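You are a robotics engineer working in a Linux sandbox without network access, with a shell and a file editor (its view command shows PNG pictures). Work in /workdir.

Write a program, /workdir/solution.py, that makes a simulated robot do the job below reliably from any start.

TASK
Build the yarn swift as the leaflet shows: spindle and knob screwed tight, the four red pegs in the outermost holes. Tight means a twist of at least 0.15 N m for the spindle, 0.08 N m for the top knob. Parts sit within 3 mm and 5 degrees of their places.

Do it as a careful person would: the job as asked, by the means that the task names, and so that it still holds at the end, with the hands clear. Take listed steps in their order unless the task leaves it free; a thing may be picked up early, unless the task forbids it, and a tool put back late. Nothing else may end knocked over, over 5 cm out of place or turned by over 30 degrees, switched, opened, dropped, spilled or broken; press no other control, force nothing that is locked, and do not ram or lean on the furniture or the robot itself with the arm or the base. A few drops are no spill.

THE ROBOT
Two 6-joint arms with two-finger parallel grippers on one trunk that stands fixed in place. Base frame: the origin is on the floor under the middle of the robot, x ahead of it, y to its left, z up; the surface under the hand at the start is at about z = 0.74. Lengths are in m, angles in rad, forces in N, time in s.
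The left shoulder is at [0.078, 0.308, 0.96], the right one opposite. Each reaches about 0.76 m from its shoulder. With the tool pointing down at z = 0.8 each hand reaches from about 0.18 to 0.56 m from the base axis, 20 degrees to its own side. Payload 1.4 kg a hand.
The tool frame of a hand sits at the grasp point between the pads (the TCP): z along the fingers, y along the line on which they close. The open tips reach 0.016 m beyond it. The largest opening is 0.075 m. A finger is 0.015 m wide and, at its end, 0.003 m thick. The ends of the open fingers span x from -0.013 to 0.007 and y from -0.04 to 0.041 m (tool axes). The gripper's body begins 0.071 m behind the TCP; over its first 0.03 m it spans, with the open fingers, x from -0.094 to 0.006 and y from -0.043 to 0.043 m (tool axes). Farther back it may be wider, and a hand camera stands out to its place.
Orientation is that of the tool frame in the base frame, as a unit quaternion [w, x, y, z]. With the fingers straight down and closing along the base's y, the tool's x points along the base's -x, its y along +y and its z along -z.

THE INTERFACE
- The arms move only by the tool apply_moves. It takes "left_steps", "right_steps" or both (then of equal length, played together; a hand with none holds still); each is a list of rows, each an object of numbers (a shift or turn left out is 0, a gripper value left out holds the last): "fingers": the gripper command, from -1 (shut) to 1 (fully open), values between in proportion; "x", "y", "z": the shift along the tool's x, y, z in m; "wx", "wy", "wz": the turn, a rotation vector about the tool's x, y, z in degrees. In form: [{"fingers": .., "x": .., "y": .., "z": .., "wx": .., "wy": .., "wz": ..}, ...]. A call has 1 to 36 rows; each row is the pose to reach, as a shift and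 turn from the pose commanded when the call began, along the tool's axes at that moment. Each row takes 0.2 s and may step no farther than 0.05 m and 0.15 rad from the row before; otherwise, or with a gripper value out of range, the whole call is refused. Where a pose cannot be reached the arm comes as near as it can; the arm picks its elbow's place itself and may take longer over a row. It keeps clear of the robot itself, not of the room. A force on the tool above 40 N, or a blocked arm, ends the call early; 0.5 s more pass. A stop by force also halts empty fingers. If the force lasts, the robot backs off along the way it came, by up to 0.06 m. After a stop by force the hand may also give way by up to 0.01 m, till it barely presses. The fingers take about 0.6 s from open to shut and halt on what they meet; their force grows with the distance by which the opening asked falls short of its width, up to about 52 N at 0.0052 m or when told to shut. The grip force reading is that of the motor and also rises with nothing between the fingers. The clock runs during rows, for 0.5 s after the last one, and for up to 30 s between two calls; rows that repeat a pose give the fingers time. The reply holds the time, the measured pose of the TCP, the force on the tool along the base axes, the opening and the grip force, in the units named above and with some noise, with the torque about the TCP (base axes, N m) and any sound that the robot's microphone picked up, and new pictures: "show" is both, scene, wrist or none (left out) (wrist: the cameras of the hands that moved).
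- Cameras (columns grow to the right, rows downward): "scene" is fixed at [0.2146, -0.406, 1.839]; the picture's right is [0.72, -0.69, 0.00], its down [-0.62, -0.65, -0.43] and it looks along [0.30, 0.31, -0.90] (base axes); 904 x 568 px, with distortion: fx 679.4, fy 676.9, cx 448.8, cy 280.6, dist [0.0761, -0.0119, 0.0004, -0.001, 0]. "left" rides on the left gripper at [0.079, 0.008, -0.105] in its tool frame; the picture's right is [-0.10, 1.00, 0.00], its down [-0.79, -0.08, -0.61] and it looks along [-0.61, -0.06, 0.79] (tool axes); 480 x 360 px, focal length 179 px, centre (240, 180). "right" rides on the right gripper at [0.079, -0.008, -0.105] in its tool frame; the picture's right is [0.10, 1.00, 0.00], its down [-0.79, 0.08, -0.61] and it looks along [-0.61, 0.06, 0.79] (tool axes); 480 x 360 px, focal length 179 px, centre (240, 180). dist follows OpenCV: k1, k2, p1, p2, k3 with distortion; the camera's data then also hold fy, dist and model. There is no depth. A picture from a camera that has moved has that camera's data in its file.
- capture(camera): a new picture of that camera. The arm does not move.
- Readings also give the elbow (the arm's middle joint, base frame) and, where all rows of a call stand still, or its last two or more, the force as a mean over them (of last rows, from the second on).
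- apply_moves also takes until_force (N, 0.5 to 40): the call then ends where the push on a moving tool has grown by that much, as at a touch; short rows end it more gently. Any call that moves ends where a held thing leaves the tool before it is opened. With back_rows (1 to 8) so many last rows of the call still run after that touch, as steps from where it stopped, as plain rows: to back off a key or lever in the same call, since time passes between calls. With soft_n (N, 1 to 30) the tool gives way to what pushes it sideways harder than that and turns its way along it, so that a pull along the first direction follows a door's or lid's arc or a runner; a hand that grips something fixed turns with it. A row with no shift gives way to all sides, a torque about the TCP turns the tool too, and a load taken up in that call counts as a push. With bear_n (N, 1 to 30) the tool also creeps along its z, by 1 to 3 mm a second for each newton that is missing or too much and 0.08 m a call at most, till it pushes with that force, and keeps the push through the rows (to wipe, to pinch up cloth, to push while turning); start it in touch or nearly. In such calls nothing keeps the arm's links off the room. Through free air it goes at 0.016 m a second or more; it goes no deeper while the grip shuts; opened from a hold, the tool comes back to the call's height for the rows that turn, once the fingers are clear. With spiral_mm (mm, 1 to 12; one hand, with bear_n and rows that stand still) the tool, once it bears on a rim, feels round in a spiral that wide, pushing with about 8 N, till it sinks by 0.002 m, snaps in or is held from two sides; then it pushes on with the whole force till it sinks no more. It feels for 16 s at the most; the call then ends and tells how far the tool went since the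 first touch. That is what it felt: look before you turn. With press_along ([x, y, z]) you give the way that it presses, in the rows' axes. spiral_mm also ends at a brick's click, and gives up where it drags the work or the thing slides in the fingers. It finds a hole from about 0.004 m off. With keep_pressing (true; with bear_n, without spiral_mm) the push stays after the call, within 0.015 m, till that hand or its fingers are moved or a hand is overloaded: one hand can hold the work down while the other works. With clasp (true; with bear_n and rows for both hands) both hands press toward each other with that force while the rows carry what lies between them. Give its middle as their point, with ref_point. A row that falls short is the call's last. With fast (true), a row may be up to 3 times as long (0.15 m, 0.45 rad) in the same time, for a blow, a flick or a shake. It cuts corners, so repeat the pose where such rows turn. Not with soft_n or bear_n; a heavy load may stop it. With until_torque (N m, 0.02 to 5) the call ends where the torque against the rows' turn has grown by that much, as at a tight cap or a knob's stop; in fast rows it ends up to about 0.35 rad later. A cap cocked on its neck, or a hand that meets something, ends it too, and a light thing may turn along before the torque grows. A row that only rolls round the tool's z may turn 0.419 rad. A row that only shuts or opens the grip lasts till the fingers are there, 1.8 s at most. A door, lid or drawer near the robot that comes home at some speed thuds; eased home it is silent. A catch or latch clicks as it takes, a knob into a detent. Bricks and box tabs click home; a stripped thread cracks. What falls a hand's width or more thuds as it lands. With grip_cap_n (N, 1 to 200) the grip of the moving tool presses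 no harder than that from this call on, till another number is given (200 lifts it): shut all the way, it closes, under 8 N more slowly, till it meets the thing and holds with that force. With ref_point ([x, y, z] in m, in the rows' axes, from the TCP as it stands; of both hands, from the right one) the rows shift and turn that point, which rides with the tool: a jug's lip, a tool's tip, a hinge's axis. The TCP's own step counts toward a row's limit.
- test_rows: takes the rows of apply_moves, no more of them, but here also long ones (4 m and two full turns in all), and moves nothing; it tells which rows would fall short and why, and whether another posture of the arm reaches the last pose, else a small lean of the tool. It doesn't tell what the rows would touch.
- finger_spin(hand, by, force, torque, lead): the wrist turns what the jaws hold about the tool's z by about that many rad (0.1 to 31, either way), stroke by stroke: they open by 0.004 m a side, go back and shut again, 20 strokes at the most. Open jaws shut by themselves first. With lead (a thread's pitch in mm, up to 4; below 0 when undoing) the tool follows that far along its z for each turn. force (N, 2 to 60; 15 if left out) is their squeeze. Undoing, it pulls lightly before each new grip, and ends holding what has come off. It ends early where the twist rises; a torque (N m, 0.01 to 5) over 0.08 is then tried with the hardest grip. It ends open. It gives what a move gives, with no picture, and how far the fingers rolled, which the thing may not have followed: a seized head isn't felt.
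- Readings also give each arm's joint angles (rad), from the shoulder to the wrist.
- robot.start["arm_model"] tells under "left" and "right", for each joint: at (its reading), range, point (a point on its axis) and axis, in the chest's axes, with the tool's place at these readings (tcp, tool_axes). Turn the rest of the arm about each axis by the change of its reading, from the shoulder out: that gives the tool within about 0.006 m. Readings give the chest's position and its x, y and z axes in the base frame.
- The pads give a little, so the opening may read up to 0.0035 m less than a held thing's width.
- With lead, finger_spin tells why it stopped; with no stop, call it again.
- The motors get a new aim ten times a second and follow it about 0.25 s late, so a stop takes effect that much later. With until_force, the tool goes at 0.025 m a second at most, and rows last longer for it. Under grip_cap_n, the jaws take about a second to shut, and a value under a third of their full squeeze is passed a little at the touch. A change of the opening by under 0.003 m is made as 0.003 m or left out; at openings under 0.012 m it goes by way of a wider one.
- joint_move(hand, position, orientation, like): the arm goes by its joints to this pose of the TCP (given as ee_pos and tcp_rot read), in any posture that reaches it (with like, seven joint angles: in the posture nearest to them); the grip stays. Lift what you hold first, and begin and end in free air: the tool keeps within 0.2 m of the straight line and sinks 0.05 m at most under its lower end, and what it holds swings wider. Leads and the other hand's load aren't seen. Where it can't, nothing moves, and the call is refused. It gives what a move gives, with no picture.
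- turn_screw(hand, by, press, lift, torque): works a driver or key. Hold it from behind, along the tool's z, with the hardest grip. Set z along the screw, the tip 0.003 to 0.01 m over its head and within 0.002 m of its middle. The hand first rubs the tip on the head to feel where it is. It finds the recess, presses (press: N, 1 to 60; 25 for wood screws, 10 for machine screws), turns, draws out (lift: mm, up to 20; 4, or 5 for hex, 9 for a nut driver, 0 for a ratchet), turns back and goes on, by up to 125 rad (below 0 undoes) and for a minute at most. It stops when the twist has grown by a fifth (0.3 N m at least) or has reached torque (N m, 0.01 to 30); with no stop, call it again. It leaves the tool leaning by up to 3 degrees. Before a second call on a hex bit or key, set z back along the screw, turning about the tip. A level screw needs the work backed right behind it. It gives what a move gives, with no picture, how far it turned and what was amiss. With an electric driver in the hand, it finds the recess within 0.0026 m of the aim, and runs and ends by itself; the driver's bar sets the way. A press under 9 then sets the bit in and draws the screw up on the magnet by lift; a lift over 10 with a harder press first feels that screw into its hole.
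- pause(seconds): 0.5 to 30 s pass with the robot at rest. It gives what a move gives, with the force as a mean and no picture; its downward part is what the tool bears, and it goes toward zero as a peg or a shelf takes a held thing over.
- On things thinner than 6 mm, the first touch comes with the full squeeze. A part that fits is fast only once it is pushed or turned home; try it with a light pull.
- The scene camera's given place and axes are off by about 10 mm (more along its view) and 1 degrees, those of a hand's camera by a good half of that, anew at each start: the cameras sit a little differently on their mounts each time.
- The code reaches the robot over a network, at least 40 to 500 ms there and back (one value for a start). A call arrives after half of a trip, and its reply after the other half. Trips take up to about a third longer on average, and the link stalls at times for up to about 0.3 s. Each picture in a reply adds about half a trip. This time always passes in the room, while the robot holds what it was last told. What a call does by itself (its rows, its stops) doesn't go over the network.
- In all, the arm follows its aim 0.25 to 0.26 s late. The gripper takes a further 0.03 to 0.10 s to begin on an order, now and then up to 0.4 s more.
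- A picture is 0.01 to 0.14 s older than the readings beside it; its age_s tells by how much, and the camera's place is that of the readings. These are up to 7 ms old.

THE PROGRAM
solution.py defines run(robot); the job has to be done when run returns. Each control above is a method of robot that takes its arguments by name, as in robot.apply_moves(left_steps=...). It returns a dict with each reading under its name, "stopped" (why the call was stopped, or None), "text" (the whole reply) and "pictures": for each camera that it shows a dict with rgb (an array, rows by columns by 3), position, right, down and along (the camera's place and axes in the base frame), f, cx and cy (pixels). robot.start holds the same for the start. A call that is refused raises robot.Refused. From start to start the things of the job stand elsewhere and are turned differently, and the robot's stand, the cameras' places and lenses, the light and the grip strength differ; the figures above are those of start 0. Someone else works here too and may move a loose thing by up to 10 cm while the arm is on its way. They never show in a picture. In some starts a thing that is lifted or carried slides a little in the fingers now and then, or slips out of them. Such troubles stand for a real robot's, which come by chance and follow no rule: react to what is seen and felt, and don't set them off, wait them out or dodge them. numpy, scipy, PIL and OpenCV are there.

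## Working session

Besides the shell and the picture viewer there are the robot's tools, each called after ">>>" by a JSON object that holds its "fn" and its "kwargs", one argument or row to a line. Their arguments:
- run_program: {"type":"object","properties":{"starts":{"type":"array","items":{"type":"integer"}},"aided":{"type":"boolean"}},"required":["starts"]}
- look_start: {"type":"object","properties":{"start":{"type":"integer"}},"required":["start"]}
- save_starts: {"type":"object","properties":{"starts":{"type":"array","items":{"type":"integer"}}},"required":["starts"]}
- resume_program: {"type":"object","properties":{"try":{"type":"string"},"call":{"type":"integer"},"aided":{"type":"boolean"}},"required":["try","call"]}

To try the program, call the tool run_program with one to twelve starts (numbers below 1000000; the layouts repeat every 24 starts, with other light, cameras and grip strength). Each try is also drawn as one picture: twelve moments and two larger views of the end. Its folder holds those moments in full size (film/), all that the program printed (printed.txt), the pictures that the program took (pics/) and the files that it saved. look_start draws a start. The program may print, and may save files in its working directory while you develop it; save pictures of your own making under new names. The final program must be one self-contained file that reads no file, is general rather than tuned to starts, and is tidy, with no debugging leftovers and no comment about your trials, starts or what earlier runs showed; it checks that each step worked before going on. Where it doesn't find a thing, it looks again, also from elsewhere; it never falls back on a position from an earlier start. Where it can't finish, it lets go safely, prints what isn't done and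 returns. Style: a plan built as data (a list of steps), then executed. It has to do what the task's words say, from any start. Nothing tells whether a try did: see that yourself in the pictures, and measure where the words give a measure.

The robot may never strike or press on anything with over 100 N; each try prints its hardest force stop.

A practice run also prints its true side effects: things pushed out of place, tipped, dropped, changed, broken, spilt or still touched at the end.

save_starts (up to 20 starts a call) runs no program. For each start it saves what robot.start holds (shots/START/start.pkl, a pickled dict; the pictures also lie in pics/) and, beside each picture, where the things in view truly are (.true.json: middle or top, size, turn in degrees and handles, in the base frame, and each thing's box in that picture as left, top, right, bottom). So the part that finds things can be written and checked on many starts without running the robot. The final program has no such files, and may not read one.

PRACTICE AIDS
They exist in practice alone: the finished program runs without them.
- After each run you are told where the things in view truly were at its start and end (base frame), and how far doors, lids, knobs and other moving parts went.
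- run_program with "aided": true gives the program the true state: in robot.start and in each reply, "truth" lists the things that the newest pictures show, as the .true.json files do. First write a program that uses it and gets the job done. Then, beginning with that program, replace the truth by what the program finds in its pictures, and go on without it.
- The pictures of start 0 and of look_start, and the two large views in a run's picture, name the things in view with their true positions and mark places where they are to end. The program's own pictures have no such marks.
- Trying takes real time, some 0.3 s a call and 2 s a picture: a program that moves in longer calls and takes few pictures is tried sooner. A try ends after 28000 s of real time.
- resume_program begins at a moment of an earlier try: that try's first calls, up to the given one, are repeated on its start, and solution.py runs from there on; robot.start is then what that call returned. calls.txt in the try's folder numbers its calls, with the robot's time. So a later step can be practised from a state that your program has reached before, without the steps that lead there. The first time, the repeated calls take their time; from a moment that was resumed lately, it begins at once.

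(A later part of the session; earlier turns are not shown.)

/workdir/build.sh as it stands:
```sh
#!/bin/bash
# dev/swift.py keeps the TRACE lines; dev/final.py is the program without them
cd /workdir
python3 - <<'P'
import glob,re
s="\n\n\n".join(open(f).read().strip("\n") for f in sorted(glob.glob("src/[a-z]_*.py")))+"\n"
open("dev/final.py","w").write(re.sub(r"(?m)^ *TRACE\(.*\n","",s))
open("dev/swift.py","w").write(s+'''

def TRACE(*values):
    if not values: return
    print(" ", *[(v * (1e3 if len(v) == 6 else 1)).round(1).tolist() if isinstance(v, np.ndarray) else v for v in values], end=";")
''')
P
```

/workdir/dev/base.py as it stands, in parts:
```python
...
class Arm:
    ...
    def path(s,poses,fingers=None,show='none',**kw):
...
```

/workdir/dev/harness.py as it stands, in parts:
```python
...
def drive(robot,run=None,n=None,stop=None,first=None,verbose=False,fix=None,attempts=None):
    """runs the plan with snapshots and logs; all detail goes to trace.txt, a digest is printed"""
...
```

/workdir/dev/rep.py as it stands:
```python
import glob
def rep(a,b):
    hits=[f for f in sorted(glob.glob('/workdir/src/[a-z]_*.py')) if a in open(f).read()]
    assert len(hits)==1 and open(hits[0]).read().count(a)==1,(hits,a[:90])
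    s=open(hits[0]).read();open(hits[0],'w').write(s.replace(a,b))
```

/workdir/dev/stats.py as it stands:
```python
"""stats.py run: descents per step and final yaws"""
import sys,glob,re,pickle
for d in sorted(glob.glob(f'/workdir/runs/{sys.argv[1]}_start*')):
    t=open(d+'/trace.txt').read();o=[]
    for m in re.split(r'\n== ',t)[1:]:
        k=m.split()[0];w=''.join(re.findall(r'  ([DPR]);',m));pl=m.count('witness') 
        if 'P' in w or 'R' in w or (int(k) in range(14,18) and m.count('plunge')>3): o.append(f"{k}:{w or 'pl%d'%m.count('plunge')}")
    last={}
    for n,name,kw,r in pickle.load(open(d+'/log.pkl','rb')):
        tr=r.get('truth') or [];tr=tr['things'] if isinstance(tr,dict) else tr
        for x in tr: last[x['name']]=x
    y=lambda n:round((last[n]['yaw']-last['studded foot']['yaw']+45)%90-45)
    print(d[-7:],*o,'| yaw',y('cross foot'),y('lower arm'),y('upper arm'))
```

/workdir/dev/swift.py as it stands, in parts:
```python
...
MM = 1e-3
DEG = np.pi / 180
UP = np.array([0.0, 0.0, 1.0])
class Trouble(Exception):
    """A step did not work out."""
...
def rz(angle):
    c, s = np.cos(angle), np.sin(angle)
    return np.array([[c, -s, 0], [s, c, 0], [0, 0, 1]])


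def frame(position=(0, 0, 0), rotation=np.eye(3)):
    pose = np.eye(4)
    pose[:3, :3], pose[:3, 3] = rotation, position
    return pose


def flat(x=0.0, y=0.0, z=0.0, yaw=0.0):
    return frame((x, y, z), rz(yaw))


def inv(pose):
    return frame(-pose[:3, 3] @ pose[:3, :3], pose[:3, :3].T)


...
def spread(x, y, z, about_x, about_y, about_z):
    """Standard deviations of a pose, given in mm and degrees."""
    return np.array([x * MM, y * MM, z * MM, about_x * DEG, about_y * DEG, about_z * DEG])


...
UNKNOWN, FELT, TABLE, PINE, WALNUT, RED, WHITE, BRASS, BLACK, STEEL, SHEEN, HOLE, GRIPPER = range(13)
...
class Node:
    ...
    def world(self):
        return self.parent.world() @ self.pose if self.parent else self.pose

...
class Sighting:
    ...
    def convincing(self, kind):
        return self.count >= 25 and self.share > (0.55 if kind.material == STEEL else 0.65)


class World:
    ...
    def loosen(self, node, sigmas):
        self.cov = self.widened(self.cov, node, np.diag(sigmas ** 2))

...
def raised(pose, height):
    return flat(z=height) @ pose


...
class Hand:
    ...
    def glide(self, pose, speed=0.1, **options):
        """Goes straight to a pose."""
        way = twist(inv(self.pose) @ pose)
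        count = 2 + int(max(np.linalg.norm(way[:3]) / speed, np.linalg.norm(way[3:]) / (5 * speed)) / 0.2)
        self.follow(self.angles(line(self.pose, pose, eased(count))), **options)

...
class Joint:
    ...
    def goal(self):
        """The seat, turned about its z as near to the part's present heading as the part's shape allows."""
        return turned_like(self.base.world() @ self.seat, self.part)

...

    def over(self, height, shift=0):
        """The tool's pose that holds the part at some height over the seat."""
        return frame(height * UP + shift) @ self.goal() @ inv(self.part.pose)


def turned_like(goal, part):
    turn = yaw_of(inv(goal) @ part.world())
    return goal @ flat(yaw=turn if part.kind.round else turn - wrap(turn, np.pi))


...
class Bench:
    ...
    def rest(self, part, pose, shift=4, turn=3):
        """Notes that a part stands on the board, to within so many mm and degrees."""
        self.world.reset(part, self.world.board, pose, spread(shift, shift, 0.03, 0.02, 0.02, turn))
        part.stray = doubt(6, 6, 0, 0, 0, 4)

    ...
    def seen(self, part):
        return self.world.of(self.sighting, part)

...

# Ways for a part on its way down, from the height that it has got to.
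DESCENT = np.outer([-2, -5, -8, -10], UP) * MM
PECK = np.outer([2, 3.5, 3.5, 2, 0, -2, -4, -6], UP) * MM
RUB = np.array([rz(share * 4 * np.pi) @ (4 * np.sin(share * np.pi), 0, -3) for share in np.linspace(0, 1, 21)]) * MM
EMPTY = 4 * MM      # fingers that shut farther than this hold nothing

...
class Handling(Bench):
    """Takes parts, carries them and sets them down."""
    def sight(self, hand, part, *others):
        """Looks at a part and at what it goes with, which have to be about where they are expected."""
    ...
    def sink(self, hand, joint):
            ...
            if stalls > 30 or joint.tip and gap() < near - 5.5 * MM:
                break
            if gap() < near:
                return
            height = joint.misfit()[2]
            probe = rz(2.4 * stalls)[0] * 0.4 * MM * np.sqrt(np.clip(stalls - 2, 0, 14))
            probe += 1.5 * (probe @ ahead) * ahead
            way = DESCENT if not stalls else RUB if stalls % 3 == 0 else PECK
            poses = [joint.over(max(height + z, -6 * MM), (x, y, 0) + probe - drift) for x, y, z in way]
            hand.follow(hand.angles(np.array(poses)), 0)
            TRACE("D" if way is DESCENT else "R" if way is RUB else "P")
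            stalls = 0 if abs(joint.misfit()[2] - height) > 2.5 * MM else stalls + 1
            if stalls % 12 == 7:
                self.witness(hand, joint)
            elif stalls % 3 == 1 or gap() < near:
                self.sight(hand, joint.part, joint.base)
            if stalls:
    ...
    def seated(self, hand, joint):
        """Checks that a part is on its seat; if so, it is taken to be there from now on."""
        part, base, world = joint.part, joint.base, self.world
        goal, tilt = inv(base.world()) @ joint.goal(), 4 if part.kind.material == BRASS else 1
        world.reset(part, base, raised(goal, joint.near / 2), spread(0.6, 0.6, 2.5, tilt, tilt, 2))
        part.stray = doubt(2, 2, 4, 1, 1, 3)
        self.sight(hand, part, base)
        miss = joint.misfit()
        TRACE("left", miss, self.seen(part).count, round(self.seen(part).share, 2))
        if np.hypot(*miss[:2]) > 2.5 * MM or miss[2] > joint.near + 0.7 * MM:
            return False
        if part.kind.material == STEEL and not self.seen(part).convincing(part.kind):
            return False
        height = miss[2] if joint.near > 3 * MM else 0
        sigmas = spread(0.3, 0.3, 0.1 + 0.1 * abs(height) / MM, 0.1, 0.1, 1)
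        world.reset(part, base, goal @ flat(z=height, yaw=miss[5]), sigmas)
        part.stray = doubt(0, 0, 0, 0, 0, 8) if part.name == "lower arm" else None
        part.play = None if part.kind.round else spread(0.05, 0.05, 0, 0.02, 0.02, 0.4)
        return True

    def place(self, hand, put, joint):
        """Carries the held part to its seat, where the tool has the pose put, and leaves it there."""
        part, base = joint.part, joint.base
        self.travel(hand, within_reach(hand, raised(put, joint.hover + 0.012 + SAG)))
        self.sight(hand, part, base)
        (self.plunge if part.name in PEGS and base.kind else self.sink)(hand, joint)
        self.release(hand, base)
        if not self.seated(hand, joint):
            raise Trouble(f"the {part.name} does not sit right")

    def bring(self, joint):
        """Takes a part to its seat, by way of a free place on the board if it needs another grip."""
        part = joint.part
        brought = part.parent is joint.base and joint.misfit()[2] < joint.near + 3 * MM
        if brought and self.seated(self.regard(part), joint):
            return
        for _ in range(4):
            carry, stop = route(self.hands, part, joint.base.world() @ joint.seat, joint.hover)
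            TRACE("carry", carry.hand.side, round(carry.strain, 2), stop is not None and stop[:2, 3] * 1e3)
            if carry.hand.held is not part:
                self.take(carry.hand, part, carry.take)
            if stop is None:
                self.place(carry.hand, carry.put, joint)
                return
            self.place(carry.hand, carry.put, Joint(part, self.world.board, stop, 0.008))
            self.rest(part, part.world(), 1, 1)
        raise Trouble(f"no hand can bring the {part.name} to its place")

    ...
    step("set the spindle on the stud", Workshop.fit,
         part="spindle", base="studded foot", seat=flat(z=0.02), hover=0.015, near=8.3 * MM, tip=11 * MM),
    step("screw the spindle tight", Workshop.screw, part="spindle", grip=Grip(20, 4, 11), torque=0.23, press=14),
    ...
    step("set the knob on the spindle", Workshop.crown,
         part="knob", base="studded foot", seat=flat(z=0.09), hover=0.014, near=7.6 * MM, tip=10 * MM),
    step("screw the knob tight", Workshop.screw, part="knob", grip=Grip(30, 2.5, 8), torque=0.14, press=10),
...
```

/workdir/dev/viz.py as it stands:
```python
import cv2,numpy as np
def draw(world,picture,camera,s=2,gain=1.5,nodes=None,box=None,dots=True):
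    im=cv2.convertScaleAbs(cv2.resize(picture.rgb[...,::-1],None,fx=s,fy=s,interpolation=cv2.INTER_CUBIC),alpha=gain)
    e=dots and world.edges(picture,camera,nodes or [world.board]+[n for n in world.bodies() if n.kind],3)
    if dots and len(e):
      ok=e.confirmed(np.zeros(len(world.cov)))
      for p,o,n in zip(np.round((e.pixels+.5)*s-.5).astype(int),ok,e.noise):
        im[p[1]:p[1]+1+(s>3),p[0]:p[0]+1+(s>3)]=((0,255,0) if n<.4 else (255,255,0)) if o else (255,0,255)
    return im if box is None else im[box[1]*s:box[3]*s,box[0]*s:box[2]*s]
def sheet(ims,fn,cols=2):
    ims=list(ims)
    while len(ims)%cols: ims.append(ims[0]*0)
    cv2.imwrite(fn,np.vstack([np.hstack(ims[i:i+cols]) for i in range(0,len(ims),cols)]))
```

```bash
cd /workdir; python3 dev/stats.py 051 | cut -c1-200; for s in 117 116 120 118 119 115 113 22; do echo "--- $s"; awk '/^== 2 /{p=1} p' runs/051_start$s/trace.txt | tr '\n' ' ' | sed -E 's/look\[[0-9]+\] [0-9.]+ studded foot [0-9]+ [0-9.]+ spindle [0-9]+//g; s/  */ /g' | grep -o -E ' G[0-9].*left[^;]*' | cut -c1-500; done; for s in 117 120; do awk '/^== 1 /{p=1} /^== 2 /{p=0} p' runs/051_start$s/trace.txt | tr '\n' ' ' | sed -E 's/look\[[0-9]+\] [0-9.]+ studded foot [0-9]+ [0-9.]+ cross foot [0-9]+ [0-9.]+//g; s/  */ /g' | tail -c 1300; echo; done
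```

```text
tart113 | yaw 0 0 0
tart115 1:DPDDD 2:DPPR | yaw 0 -1 -1
tart116 2:DPPR | yaw 0 0 0
tart117 1:DDDPPRPPRPPRPPRPDPPRD | yaw 0 -1 -1
tart118 1:DDDPPRP 2:DDP | yaw 1 2 2
tart119 1:DDDPPRD | yaw 0 0 0
tart120 1:DDPDDPPRPPRPPRPPRD | yaw 0 0 0
start22 1:DDPDDPPRPD 2:DDP | yaw 0 0 0
--- 117
 G10.7; G10.0; 0.57 err[1, 0, 0]t1/0 gauged [0.4, 4.8, 11.3, 2.6, -5.7, 0.0]; 0.55 err[1, 0, 0]t1/0 D; 0.64 err[2, 0, 0]t0/1 6.3(1.4,0.3); 0.78 left [1.1, 0.4, 7.5, 5.8, -47.0, 0.1] 209 0.78
--- 116
 G12.4; G11.9; 0.68 err[2, -1, 1]t2/0 gauged [1.2, 5.0, 11.9, -1.2, -5.3, -0.0]; 0.63 err[3, -1, 1]t1/1 0.63 err[3, -1, 1]t1/1 0.65 err[3, -1, 1]t2/0 0.69 err[3, -1, 1]t2/0 D; 0.67 err[2, -1, 1]t2/0 12.0(-0.6,-0.3); P; 11.8(0.9,-0.8); P; 12.0(-0.1,1.0); R; 0.69 err[3, -1, 1]t2/0 7.9(1.7,-0.5); 0.58 left [0.2, 0.8, 7.4, 2.0, -6.2, 0.0] 209 0.58
--- 120
 G12.8; G11.9; 0.68 err[0, -2, 2]t1/0 gauged [1.1, 4.5, 12.7, -1.9, -3.6, -0.0]; 0.72 err[1, -2, 2]t1/0 0.71 err[1, -2, 1]t2/0 0.68 err[1, -2, 1]t1/0 D; 0.71 err[1, -2, 2]t1/0 7.7(0.5,-0.3); 0.68 left [1.0, -0.3, 7.0, -6.5, -18.9, -0.1] 176 0.68
--- 118
 G11.4; G11.0; 0.72 err[0, 0, 1]t2/0 gauged [1.3, 3.8, 12.2, -0.0, -6.3, -0.0]; 0.71 err[0, 0, 1]t2/0 0.69 err[0, 0, 1]t2/0 D; 11.6(-0.6,-0.6); D; 0.70 err[0, 0, 1]t2/0 12.3(-0.0,-0.2); P; STRAYED studded foot; 0.70 err[0, 0, 1]t2/0 8.6(0.4,0.3); 0.71 left [0.1, 0.2, 8.0, -3.9, -24.8, -0.0] 192 0.71
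--- 119
 G12.1; G11.2; 0.80 err[0, -1, 1]t2/0 gauged [-0.6, 5.7, 12.2, 0.7, 3.7, -0.0]; 0.79 err[0, 0, 1]t2/0 0.82 err[1, -1, 1]t2/0 D; 0.75 err[1, 0, 1]t1/0 7.3(1.3,-0.2); STRAYED studded foot; 0.81 left [0.9, -0.1, 7.1, -10.9, -24.5, -0.1] 181 0.81
--- 115
 G13.2; G12.4; 0.73 err[-1, 0, 2]t1/0 gauged [-0.5, 5.7, 13.2, -1.7, -1.2, -0.0]; 0.74 err[-1, 0, 2]t1/0 0.71 err[0, 0, 2]t1/0 D; 0.74 err[0, 0, 2]t2/1 13.2(1.2,0.4); P; 13.4(1.5,0.6); P; 13.0(-2.1,-1.7); R; 0.70 err[0, 1, 2]t0/0 8.3(-0.8,0.2); STRAYED studded foot; 0.84 left [0.8, -0.0, 8.2, -2.4, -41.2, -0.0] 180 0.84
--- 113
 G15.0; G11.2; G11.0; 0.65 err[0, -1, 1]t1/0 gauged [0.4, 5.1, 12.4, -1.4, -4.1, -0.0]; 0.68 err[0, 0, 2]t1/0 D; 0.66 err[0, -1, 1]t0/0 7.5(0.8,-0.4); 0.68 left [0.9, -0.1, 6.8, -5.9, -17.1, -0.1] 175 0.68
--- 22
 G11.9; G11.4; 0.65 err[-1, -1, 1]t2/0 gauged [-0.9, 4.2, 12.2, -0.3, 0.9, 0.0]; 0.64 err[0, 0, 1]t1/0 0.63 err[-1, 0, 1]t1/0 D; 11.0(-0.5,0.9); D; 0.59 err[-1, -1, 1]t2/0 12.3(-1.3,-0.7); P; 0.72 err[-1, 0, 1]t1/0 7.3(0.8,-0.2); 0.73 left [0.5, 0.2, 6.5, -2.6, -3.1, -0.0] 187 0.73
ook[22] 0.97 cross foot 144 0.95 err[-1, 1, 0]t0/0 0.6(0.4,1.4); STRAYED cross foot; look[25] 0.98 cross foot 141 0.99 left [-4.1, 3.9, -0.1, 6.5, 2.1, 3.1] 141 0.99;!! 1 @25 the cross foot does not sit right in fit>bring>place [([463, 82, 758], 89.0, 0)] == 1 lay the cross foot into the studded foot @25 t=77 carry left 1.91 False; STRAYED cross foot; look[30] 0.97 cross foot 135 0.97 look[31] 0.97 cross foot 152 0.97 STRAYED cross foot; look[32] 0.98 cross foot 161 0.98 look[34] 0.96 cross foot 144 0.95 err[-1, 0, 0]t0/0 err[1, 1, -1]t0/0 err[1, 2, -1]t1/1 D; 14.1(0.6,-1.1); D; 9.0(0.8,0.8); D; err[2, 2, -1]t0/0 9.1(0.5,1.5); P; 9.5(1.0,-0.7); P; 9.7(-0.3,-0.5); R; err[1, 2, -1]t0/0 9.4(1.1,0.8); P; 8.5(-0.7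,-0.6); P; 7.9(0.2,0.5); R; err[0, 2, 0]t0/0 err[0, 2, -1]t0/0 witness [0.5, 0.9, 9.4, 1.9, -4.3, -1.9]; 9.4(0.5,0.9); P; 8.5(-0.3,-0.5); P; 8.7(0.3,-0.6); R; err[1, 3, -1]t0/1 9.3(0.8,0.8); P; 8.4(-1.0,-0.5); P; 8.4(-0.2,-1.7); R; err[1, 3, -1]t0/0 5.4(-0.2,1.7); P; 8.0(1.8,-1.0); D; STRAYED studded foot; err[1, 3, -1]t0/0 9.1(1.1,0.1); P; 8.9(-0.1,-0.3); P; 9.0(0.2,0.3); R; 5.7(0.4,1.2); D; err[1, 1, -1]t0/0 -0.9(0.5,0.3); left [0.2, -0.1, -1.3, -5.2, -6.5, -2.6] 87 0.99; truth [([537, 164, 758], 179.0, 0)] foot [([537, 164, 763], -91.0, 0)] studd [0, 1, 0] cross [0, 1, 0] 
== 1 lay the cross foot into the studded foot @10 t=42 carry right 1.71 False; look[12] 0.93 cross foot 156 0.96 look[13] 0.91 cross foot 150 0.99 look[14] 0.89 cross foot 154 0.99 look[17] 0.91 cross foot 141 0.96 err[1, -3, 0]t0/0 err[2, -2, 0]t1/1 err[1, -2, 0]t0/0 D; 19.9(1.0,1.1); D; err[1, -2, 0]t0/0 20.0(1.0,1.0); P; 16.1(0.4,0.3); D; 10.4(-0.1,0.3); D; err[2, -2, 0]t0/0 9.9(0.6,0.3); P; 9.5(-1.1,-0.8); P; 10.0(0.9,-0.3); R; err[2, -2, 0]t0/0 10.1(-0.0,-0.2); P; 9.7(0.1,0.4); P; 9.7(0.3,0.2); R; err[2, -3, -1]t0/0 err[2, -2, 0]t0/0 witness [0.3, -0.7, 9.7, -1.6, 7.0, 1.2]; 9.7(-0.3,0.7); P; 9.1(-0.1,0.2); P; 9.0(-0.2,-0.8); R; err[2, -2, 0]t0/0 9.8(-0.2,1.0); P; 9.3(0.7,-0.5); P; 9.3(0.2,-0.8); R; 5.7(-1.9,-0.1); D; STRAYED studded foot; err[2, -2, 0]t0/0 -0.0(0.9,0.5); left [-0.7, -0.3, -0.5, -2.8, 1.2, 1.5] 111 0.98; truth [([493, 0, 758], 1.0, 0)] foot [([493, -1, 763], -89.0, 0)] studd [1, -1, 0] cross [1, -2, 0] 
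```

```bash
cd /workdir; cat > tmp/e.py <<'E'
import sys; sys.path.insert(0,'dev')
from rep import rep
rep('''        if part.kind.material == STEEL and not self.seen(part).convincing(part.kind):
            return False
''','''        if part.kind.material == STEEL and self.seen(part).share < 0.45:
            return False
''')
rep("near=8.3 * MM, tip=11 * MM","near=9 * MM, tip=11 * MM")
rep("near=7.6 * MM, tip=10 * MM","near=7.5 * MM, tip=10 * MM")
rep('''        if not self.seated(hand, joint):
            raise Trouble(f"the {part.name} does not sit right")
''','''        if base is self.world.board:
            self.rest(part, turned_like(joint.goal(), part), 2, 1)
        elif not self.seated(hand, joint):
            raise Trouble(f"the {part.name} does not sit right")
''')
rep("self.rest(part, turned_like(joint.goal(), part), 2, 1)","self.rest(part, joint.goal(), 2, 1)")
rep('''            self.rest(part, part.world(), 1, 1)
''','')
rep('''    def over(self, height, shift=0):
        """The tool's pose that holds the part at some height over the seat."""
        return frame(height * UP + shift) @ self.goal() @ inv(self.part.pose)
''','''    def over(self, height, shift=0, turn=0):
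        """The tool's pose that holds the part at some height over the seat."""
        return frame(height * UP + shift) @ self.goal() @ flat(yaw=turn) @ inv(self.part.pose)
''')
rep('''# Ways for a part on its way down, from the height that it has got to.
DESCENT = np.outer([-2, -5, -8, -10], UP) * MM
PECK = np.outer([2, 3.5, 3.5, 2, 0, -2, -4, -6], UP) * MM
RUB = np.array([rz(share * 4 * np.pi) @ (4 * np.sin(share * np.pi), 0, -3) for share in np.linspace(0, 1, 21)]) * MM
''','''# Ways for a part on its way down, from the height that it has got to: x, y, z and the turn about z.
DESCENT = np.outer([-2, -5, -8, -10], (0, 0, MM, 0))
PECK = np.outer([2, 3.5, 3.5, 2, 0, -2, -4, -6], (0, 0, MM, 0))
RUB = np.array([(*rz(4 * phase) @ (4 * np.sin(phase), 0, -3) * MM, 2.5 * DEG * np.sin(phase) * np.sin(7 * phase))
                for phase in np.linspace(0, np.pi, 25)])
''')
rep("(x, y, 0) + probe - drift) for x, y, z in way]","(x, y, 0) + probe - drift, turn) for x, y, z, turn in way]")
E
python3 tmp/e.py; ./build.sh; python3 dev/lint.py; cat > solution.py <<'E'
import sys; sys.path.insert(0,'/workdir/dev')
from harness import *
import swift
from swift import *
def run(robot):
    orig=Handling.sink;base=swift.RUB.copy();out=sys.stdout
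    def sink(self,hand,joint):
        if joint.base.kind is None: return orig(self,hand,joint)
        res=[]
        for i in range(10):
            swift.RUB=base*[1,1,1,i%2];n=[];T=swift.TRACE
            swift.TRACE=lambda *v:(n.append(v[0]) if v and v[0] in('D','P','R') else None,T(*v))
            try: orig(self,hand,joint)
            except Trouble as e: n.append('!')
            swift.TRACE=T;res.append('ab'[i%2]+':'+''.join(n))
            if i<9:
                hand.glide(raised(hand.pose,0.04),0.06,show='wrist');self.world.loosen(joint.base,spread(2,2,0,0,0,2));self.sight(hand,joint.part,joint.base)
        print(*res,file=out)
    Handling.sink=sink
    drive(robot,verbose=True,attempts=1,stop=2)
E
```

```text
2094 lines
```

>>> {"fn": "run_program", "kwargs": {
  "starts": [117,120,22,118],
  "aided": true
}}

```text
start 117: the program ran to its end; ended at 385 s after 166 calls; force stops 0; side effects: none; picture: runs/052_start117/film.png
truly, at the start (base frame, m): studded foot middle [0.537, 0.166, 0.763], turned -92.0 degrees; cross foot middle [0.517, -0.169, 0.758], turned -2.0 degrees; wooden collar middle [0.621, 0.019, 0.768], turned -23.0 degrees; bearing ring middle [0.419, -0.268, 0.744], turned 15.0 degrees; lower arm middle [0.33, 0.172, 0.757], turned -92.0 degrees; upper arm middle [0.39, 0.17, 0.757], turned -92.0 degrees; brass washer middle [0.349, -0.098, 0.758], turned -92.0 degrees; skein peg middle [0.622, 0.488, 0.796], turned -92.0 degrees; skein peg middle [0.552, 0.491, 0.796], turned -92.0 degrees; skein peg middle [0.62, 0.434, 0.796], turned -92.0 degrees; skein peg middle [0.55, 0.436, 0.796], turned -92.0 degrees; spindle middle [0.618, 0.354, 0.788], turned -92.0 degrees; top knob middle [0.494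, -0.088, 0.757], turned -92.0 degrees; tea towel middle [0.452, 0.651, 0.76], its own corners [[0.495, 0.638, 0.741], [0.531, 0.758, 0.742], [0.454, 0.738, 0.742], [0.337, 0.594, 0.741]], 24% lying open; work board middle [0.482, 0.168, 0.752], turned -92.0 degrees
truly, at the end (base frame, m): studded foot middle [0.52, 0.165, 0.763], turned -91.0 degrees; cross foot middle [0.52, 0.166, 0.758], turned 179.0 degrees; wooden collar middle [0.622, 0.019, 0.768], turned -23.0 degrees; bearing ring middle [0.419, -0.268, 0.744], turned 15.0 degrees; lower arm middle [0.33, 0.172, 0.757], turned -92.0 degrees; upper arm middle [0.385, 0.171, 0.757], turned -91.0 degrees; brass washer middle [0.349, -0.098, 0.758], turned -92.0 degrees; skein peg middle [0.622, 0.488, 0.796], turned -92.0 degrees; skein peg middle [0.552, 0.491, 0.796], turned -92.0 degrees; skein peg middle [0.62, 0.433, 0.796], turned -92.0 degrees; skein peg middle [0.55, 0.436, 0.796], turned -92.0 degrees; spindle middle [0.618, 0.353, 0.788], turned -92.0 degrees; work board middle [0.482, 0.168, 0.752], turned -92.0 degrees; swift leaflet middle [0.789, -0.183, 0.873], turned -91.0 degrees
a:DDPPDDPPRD b:DPDDPPRD a:DDPPDPPRD b:DDPDPPRD a:DDDPPRPPRPD b:DDDPD a:DDPD b:DDPDPDPD a:DDDPPD b:DDPPRDDPD
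0@10/28s 1@166/384s

start 120: the program ran to its end; ended at 168 s after 94 calls; force stops 0; side effects: none; picture: runs/052_start120/film.png
truly, at the start (base frame, m): studded foot middle [0.495, -0.001, 0.763], turned -89.0 degrees; cross foot middle [0.493, -0.336, 0.758], turned 1.0 degrees; wooden collar middle [0.575, -0.199, 0.768], turned -89.0 degrees; bearing ring middle [0.549, -0.259, 0.752], turned 30.0 degrees; lower arm middle [0.288, -0.006, 0.757], turned -89.0 degrees; upper arm middle [0.348, -0.005, 0.757], turned -89.0 degrees; brass washer middle [0.322, -0.276, 0.758], turned -89.0 degrees; skein peg middle [0.562, 0.326, 0.796], turned -89.0 degrees; skein peg middle [0.492, 0.324, 0.796], turned -89.0 degrees; skein peg middle [0.563, 0.271, 0.796], turned -89.0 degrees; skein peg middle [0.493, 0.269, 0.796], turned -89.0 degrees; spindle middle [0.565, 0.191, 0.788], turned -89.0 degrees; top knob middle [0.466, -0.257, 0.757], turned -89.0 degrees; tea towel middle [0.402, 0.501, 0.76], its own corners [[0.445, 0.488, 0.741], [0.481, 0.608, 0.742], [0.404, 0.588, 0.742], [0.287, 0.444, 0.741]], 24% lying open; work board middle [0.44, -0.003, 0.752], turned -89.0 degrees; swift leaflet middle [0.745, -0.34, 0.873], turned -90.0 degrees
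truly, at the end (base frame, m): studded foot middle [0.482, -0.009, 0.763], turned -89.0 degrees; cross foot middle [0.482, -0.009, 0.758], turned 1.0 degrees; wooden collar middle [0.575, -0.199, 0.768], turned -89.0 degrees; bearing ring middle [0.549, -0.259, 0.752], turned 30.0 degrees; lower arm middle [0.288, -0.006, 0.757], turned -89.0 degrees; upper arm middle [0.347, -0.005, 0.757], turned -89.0 degrees; brass washer middle [0.322, -0.276, 0.758], turned -89.0 degrees; skein peg middle [0.562, 0.326, 0.796], turned -89.0 degrees; skein peg middle [0.492, 0.324, 0.796], turned -89.0 degrees; skein peg middle [0.563, 0.271, 0.796], turned -89.0 degrees; skein peg middle [0.493, 0.269, 0.796], turned -89.0 degrees; spindle middle [0.565, 0.191, 0.788], turned -89.0 degrees; top knob middle [0.466, -0.257, 0.757], turned -89.0 degrees; work board middle [0.44, -0.003, 0.752], turned -89.0 degrees; tea towel middle [0.402, 0.501, 0.76], its own corners [[0.445, 0.488, 0.741], [0.481, 0.608, 0.742], [0.404, 0.588, 0.742], [0.287, 0.444, 0.741]], 24% lying open; swift leaflet middle [0.745, -0.34, 0.873], turned -90.0 degrees
a:DDDD b:DDD a:DDD b:DDD a:DDD b:DDD a:DDD b:DDDPD a:DDD b:DDPPDPPDPD
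0@10/27s 1@94/163s

start 22: the program ran to its end; ended at 245 s after 121 calls; force stops 0; side effects: none; picture: runs/052_start22/film.png
truly, at the start (base frame, m): studded foot middle [0.487, 0.058, 0.763], turned -91.0 degrees; cross foot middle [0.471, -0.277, 0.758], turned -1.0 degrees; wooden collar middle [0.576, -0.129, 0.768], turned -58.0 degrees; bearing ring middle [0.535, -0.366, 0.744], turned -29.0 degrees; lower arm middle [0.28, 0.062, 0.757], turned -91.0 degrees; upper arm middle [0.34, 0.061, 0.757], turned -91.0 degrees; brass washer middle [0.302, -0.209, 0.758], turned -91.0 degrees; skein peg middle [0.568, 0.382, 0.796], turned -91.0 degrees; skein peg middle [0.498, 0.383, 0.796], turned -91.0 degrees; skein peg middle [0.567, 0.327, 0.796], turned -91.0 degrees; skein peg middle [0.497, 0.328, 0.796], turned -91.0 degrees; spindle middle [0.565, 0.247, 0.788], turned -91.0 degrees; top knob middle [0.447, -0.196, 0.757], turned -91.0 degrees; tea towel middle [0.402, 0.551, 0.76], its own corners [[0.445, 0.538, 0.741], [0.481, 0.658, 0.742], [0.404, 0.638, 0.742], [0.287, 0.494, 0.741]], 24% lying open; work board middle [0.432, 0.059, 0.752], turned -91.0 degrees
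truly, at the end (base frame, m): studded foot middle [0.474, 0.05, 0.763], turned -91.0 degrees; cross foot middle [0.475, 0.049, 0.758], turned -1.0 degrees; wooden collar middle [0.576, -0.129, 0.768], turned -58.0 degrees; bearing ring middle [0.535, -0.366, 0.744], turned -29.0 degrees; lower arm middle [0.28, 0.062, 0.757], turned -91.0 degrees; upper arm middle [0.339, 0.061, 0.757], turned -91.0 degrees; brass washer middle [0.302, -0.209, 0.758], turned -91.0 degrees; skein peg middle [0.568, 0.382, 0.796], turned -91.0 degrees; skein peg middle [0.498, 0.383, 0.796], turned -91.0 degrees; skein peg middle [0.567, 0.327, 0.796], turned -91.0 degrees; skein peg middle [0.497, 0.328, 0.796], turned -91.0 degrees; spindle middle [0.565, 0.247, 0.788], turned -91.0 degrees; top knob middle [0.447, -0.196, 0.757], turned -91.0 degrees; work board middle [0.432, 0.059, 0.752], turned -91.0 degrees; tea towel middle [0.402, 0.551, 0.76], its own corners [[0.445, 0.538, 0.741], [0.481, 0.658, 0.742], [0.404, 0.638, 0.742], [0.287, 0.494, 0.741]], 24% lying open
a:DDDPD b:DDPDDPD a:DDDPD b:DDDPPRPPRD a:DDDPD b:DDD a:DDD b:DDDPD a:DDDPD b:DDDDPDPPDDP
0@11/30s 1@121/237s

start 118: the program ran to its end; ended at 268 s after 133 calls; force stops 0; side effects: none; picture: runs/052_start118/film.png
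truly, at the start (base frame, m): studded foot middle [0.487, 0.058, 0.763], turned -91.0 degrees; cross foot middle [0.471, -0.277, 0.758], turned -1.0 degrees; wooden collar middle [0.576, -0.129, 0.768], turned -58.0 degrees; bearing ring middle [0.535, -0.366, 0.744], turned -29.0 degrees; lower arm middle [0.28, 0.062, 0.757], turned -91.0 degrees; upper arm middle [0.34, 0.061, 0.757], turned -91.0 degrees; brass washer middle [0.302, -0.209, 0.758], turned -91.0 degrees; skein peg middle [0.568, 0.382, 0.796], turned -91.0 degrees; skein peg middle [0.498, 0.383, 0.796], turned -91.0 degrees; skein peg middle [0.567, 0.327, 0.796], turned -91.0 degrees; skein peg middle [0.497, 0.328, 0.796], turned -91.0 degrees; spindle middle [0.565, 0.247, 0.788], turned -91.0 degrees; top knob middle [0.447, -0.196, 0.757], turned -91.0 degrees; tea towel middle [0.402, 0.551, 0.76], its own corners [[0.445, 0.538, 0.741], [0.481, 0.658, 0.742], [0.404, 0.638, 0.742], [0.287, 0.494, 0.741]], 24% lying open; work board middle [0.432, 0.059, 0.752], turned -91.0 degrees
truly, at the end (base frame, m): studded foot middle [0.474, 0.046, 0.763], turned -91.0 degrees; cross foot middle [0.473, 0.046, 0.758], turned -1.0 degrees; wooden collar middle [0.576, -0.129, 0.768], turned -58.0 degrees; bearing ring middle [0.535, -0.366, 0.744], turned -29.0 degrees; lower arm middle [0.28, 0.062, 0.757], turned -91.0 degrees; upper arm middle [0.339, 0.061, 0.757], turned -91.0 degrees; brass washer middle [0.302, -0.209, 0.758], turned -91.0 degrees; skein peg middle [0.568, 0.382, 0.796], turned -91.0 degrees; skein peg middle [0.498, 0.383, 0.796], turned -91.0 degrees; skein peg middle [0.567, 0.327, 0.796], turned -91.0 degrees; skein peg middle [0.497, 0.328, 0.796], turned -91.0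 degrees; spindle middle [0.565, 0.247, 0.788], turned -91.0 degrees; top knob middle [0.447, -0.196, 0.757], turned -91.0 degrees; work board middle [0.432, 0.059, 0.752], turned -91.0 degrees; tea towel middle [0.402, 0.551, 0.76], its own corners [[0.445, 0.538, 0.741], [0.481, 0.658, 0.742], [0.404, 0.638, 0.742], [0.287, 0.494, 0.741]], 24% lying open; orange t-shirt middle [0.696, 0.558, 0.773], its own corners (two of the hem, then the upper outer ends) [[0.739, 0.543, 0.741], [0.685, 0.538, 0.741], [0.597, 0.539, 0.741], [0.741, 0.61, 0.741]], the middle of its top edge [0.666, 0.56, 0.797], 19% lying open
a:DDDD b:DDD a:DDPDDPPD b:DDDD a:DDDD b:DDPPDDPPRPPRPPRPD a:DDPDD b:DDDPD a:DDDD b:DDPDPD
0@15/37s 1@133/256s
```

```bash
cd /workdir && ls && cat build.sh && wc -l src/*.py && cat solution.py && cat dev/wrapper.py
```

```text
build.sh
dev
pics
runs
shots
solution.py
src
start0
tmp
#!/bin/bash
# dev/swift.py keeps the TRACE lines; dev/final.py is the program without them
cd /workdir
python3 - <<'P'
import glob,re
s="\n\n\n".join(open(f).read().strip("\n") for f in sorted(glob.glob("src/[a-z]_*.py")))+"\n"
open("dev/final.py","w").write(re.sub(r"(?m)^ *TRACE\(.*\n","",s))
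open("dev/swift.py","w").write(s+'''

def TRACE(*values):
    if not values: return
    print(" ", *[(v * (1e3 if len(v) == 6 else 1)).round(1).tolist() if isinstance(v, np.ndarray) else v for v in values], end=";")
''')
P
   165 src/a_geometry.py
   235 src/b_shapes.py
   566 src/c_vision.py
   161 src/d_hands.py
   209 src/e_planning.py
   214 src/f_bench.py
   325 src/g_skills.py
   230 src/h_steps.py
  2105 total
import sys; sys.path.insert(0,'/workdir/dev')
from harness import *
import swift
from swift import *
def run(robot):
    orig=Handling.sink;base=swift.RUB.copy();out=sys.stdout
    def sink(self,hand,joint):
        if joint.base.kind is None: return orig(self,hand,joint)
        res=[]
        for i in range(10):
            swift.RUB=base*[1,1,1,i%2];n=[];T=swift.TRACE
            swift.TRACE=lambda *v:(n.append(v[0]) if v and v[0] in('D','P','R') else None,T(*v))
            try: orig(self,hand,joint)
            except Trouble as e: n.append('!')
            swift.TRACE=T;res.append('ab'[i%2]+':'+''.join(n))
            if i<9:
                hand.glide(raised(hand.pose,0.04),0.06,show='wrist');self.world.loosen(joint.base,spread(2,2,0,0,0,2));self.sight(hand,joint.part,joint.base)
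        print(*res,file=out)
    Handling.sink=sink
    drive(robot,verbose=True,attempts=1,stop=2)
import sys; sys.path.insert(0,'/workdir/dev')
from harness import *
def run(robot): drive(robot,verbose=True,attempts=4)
```

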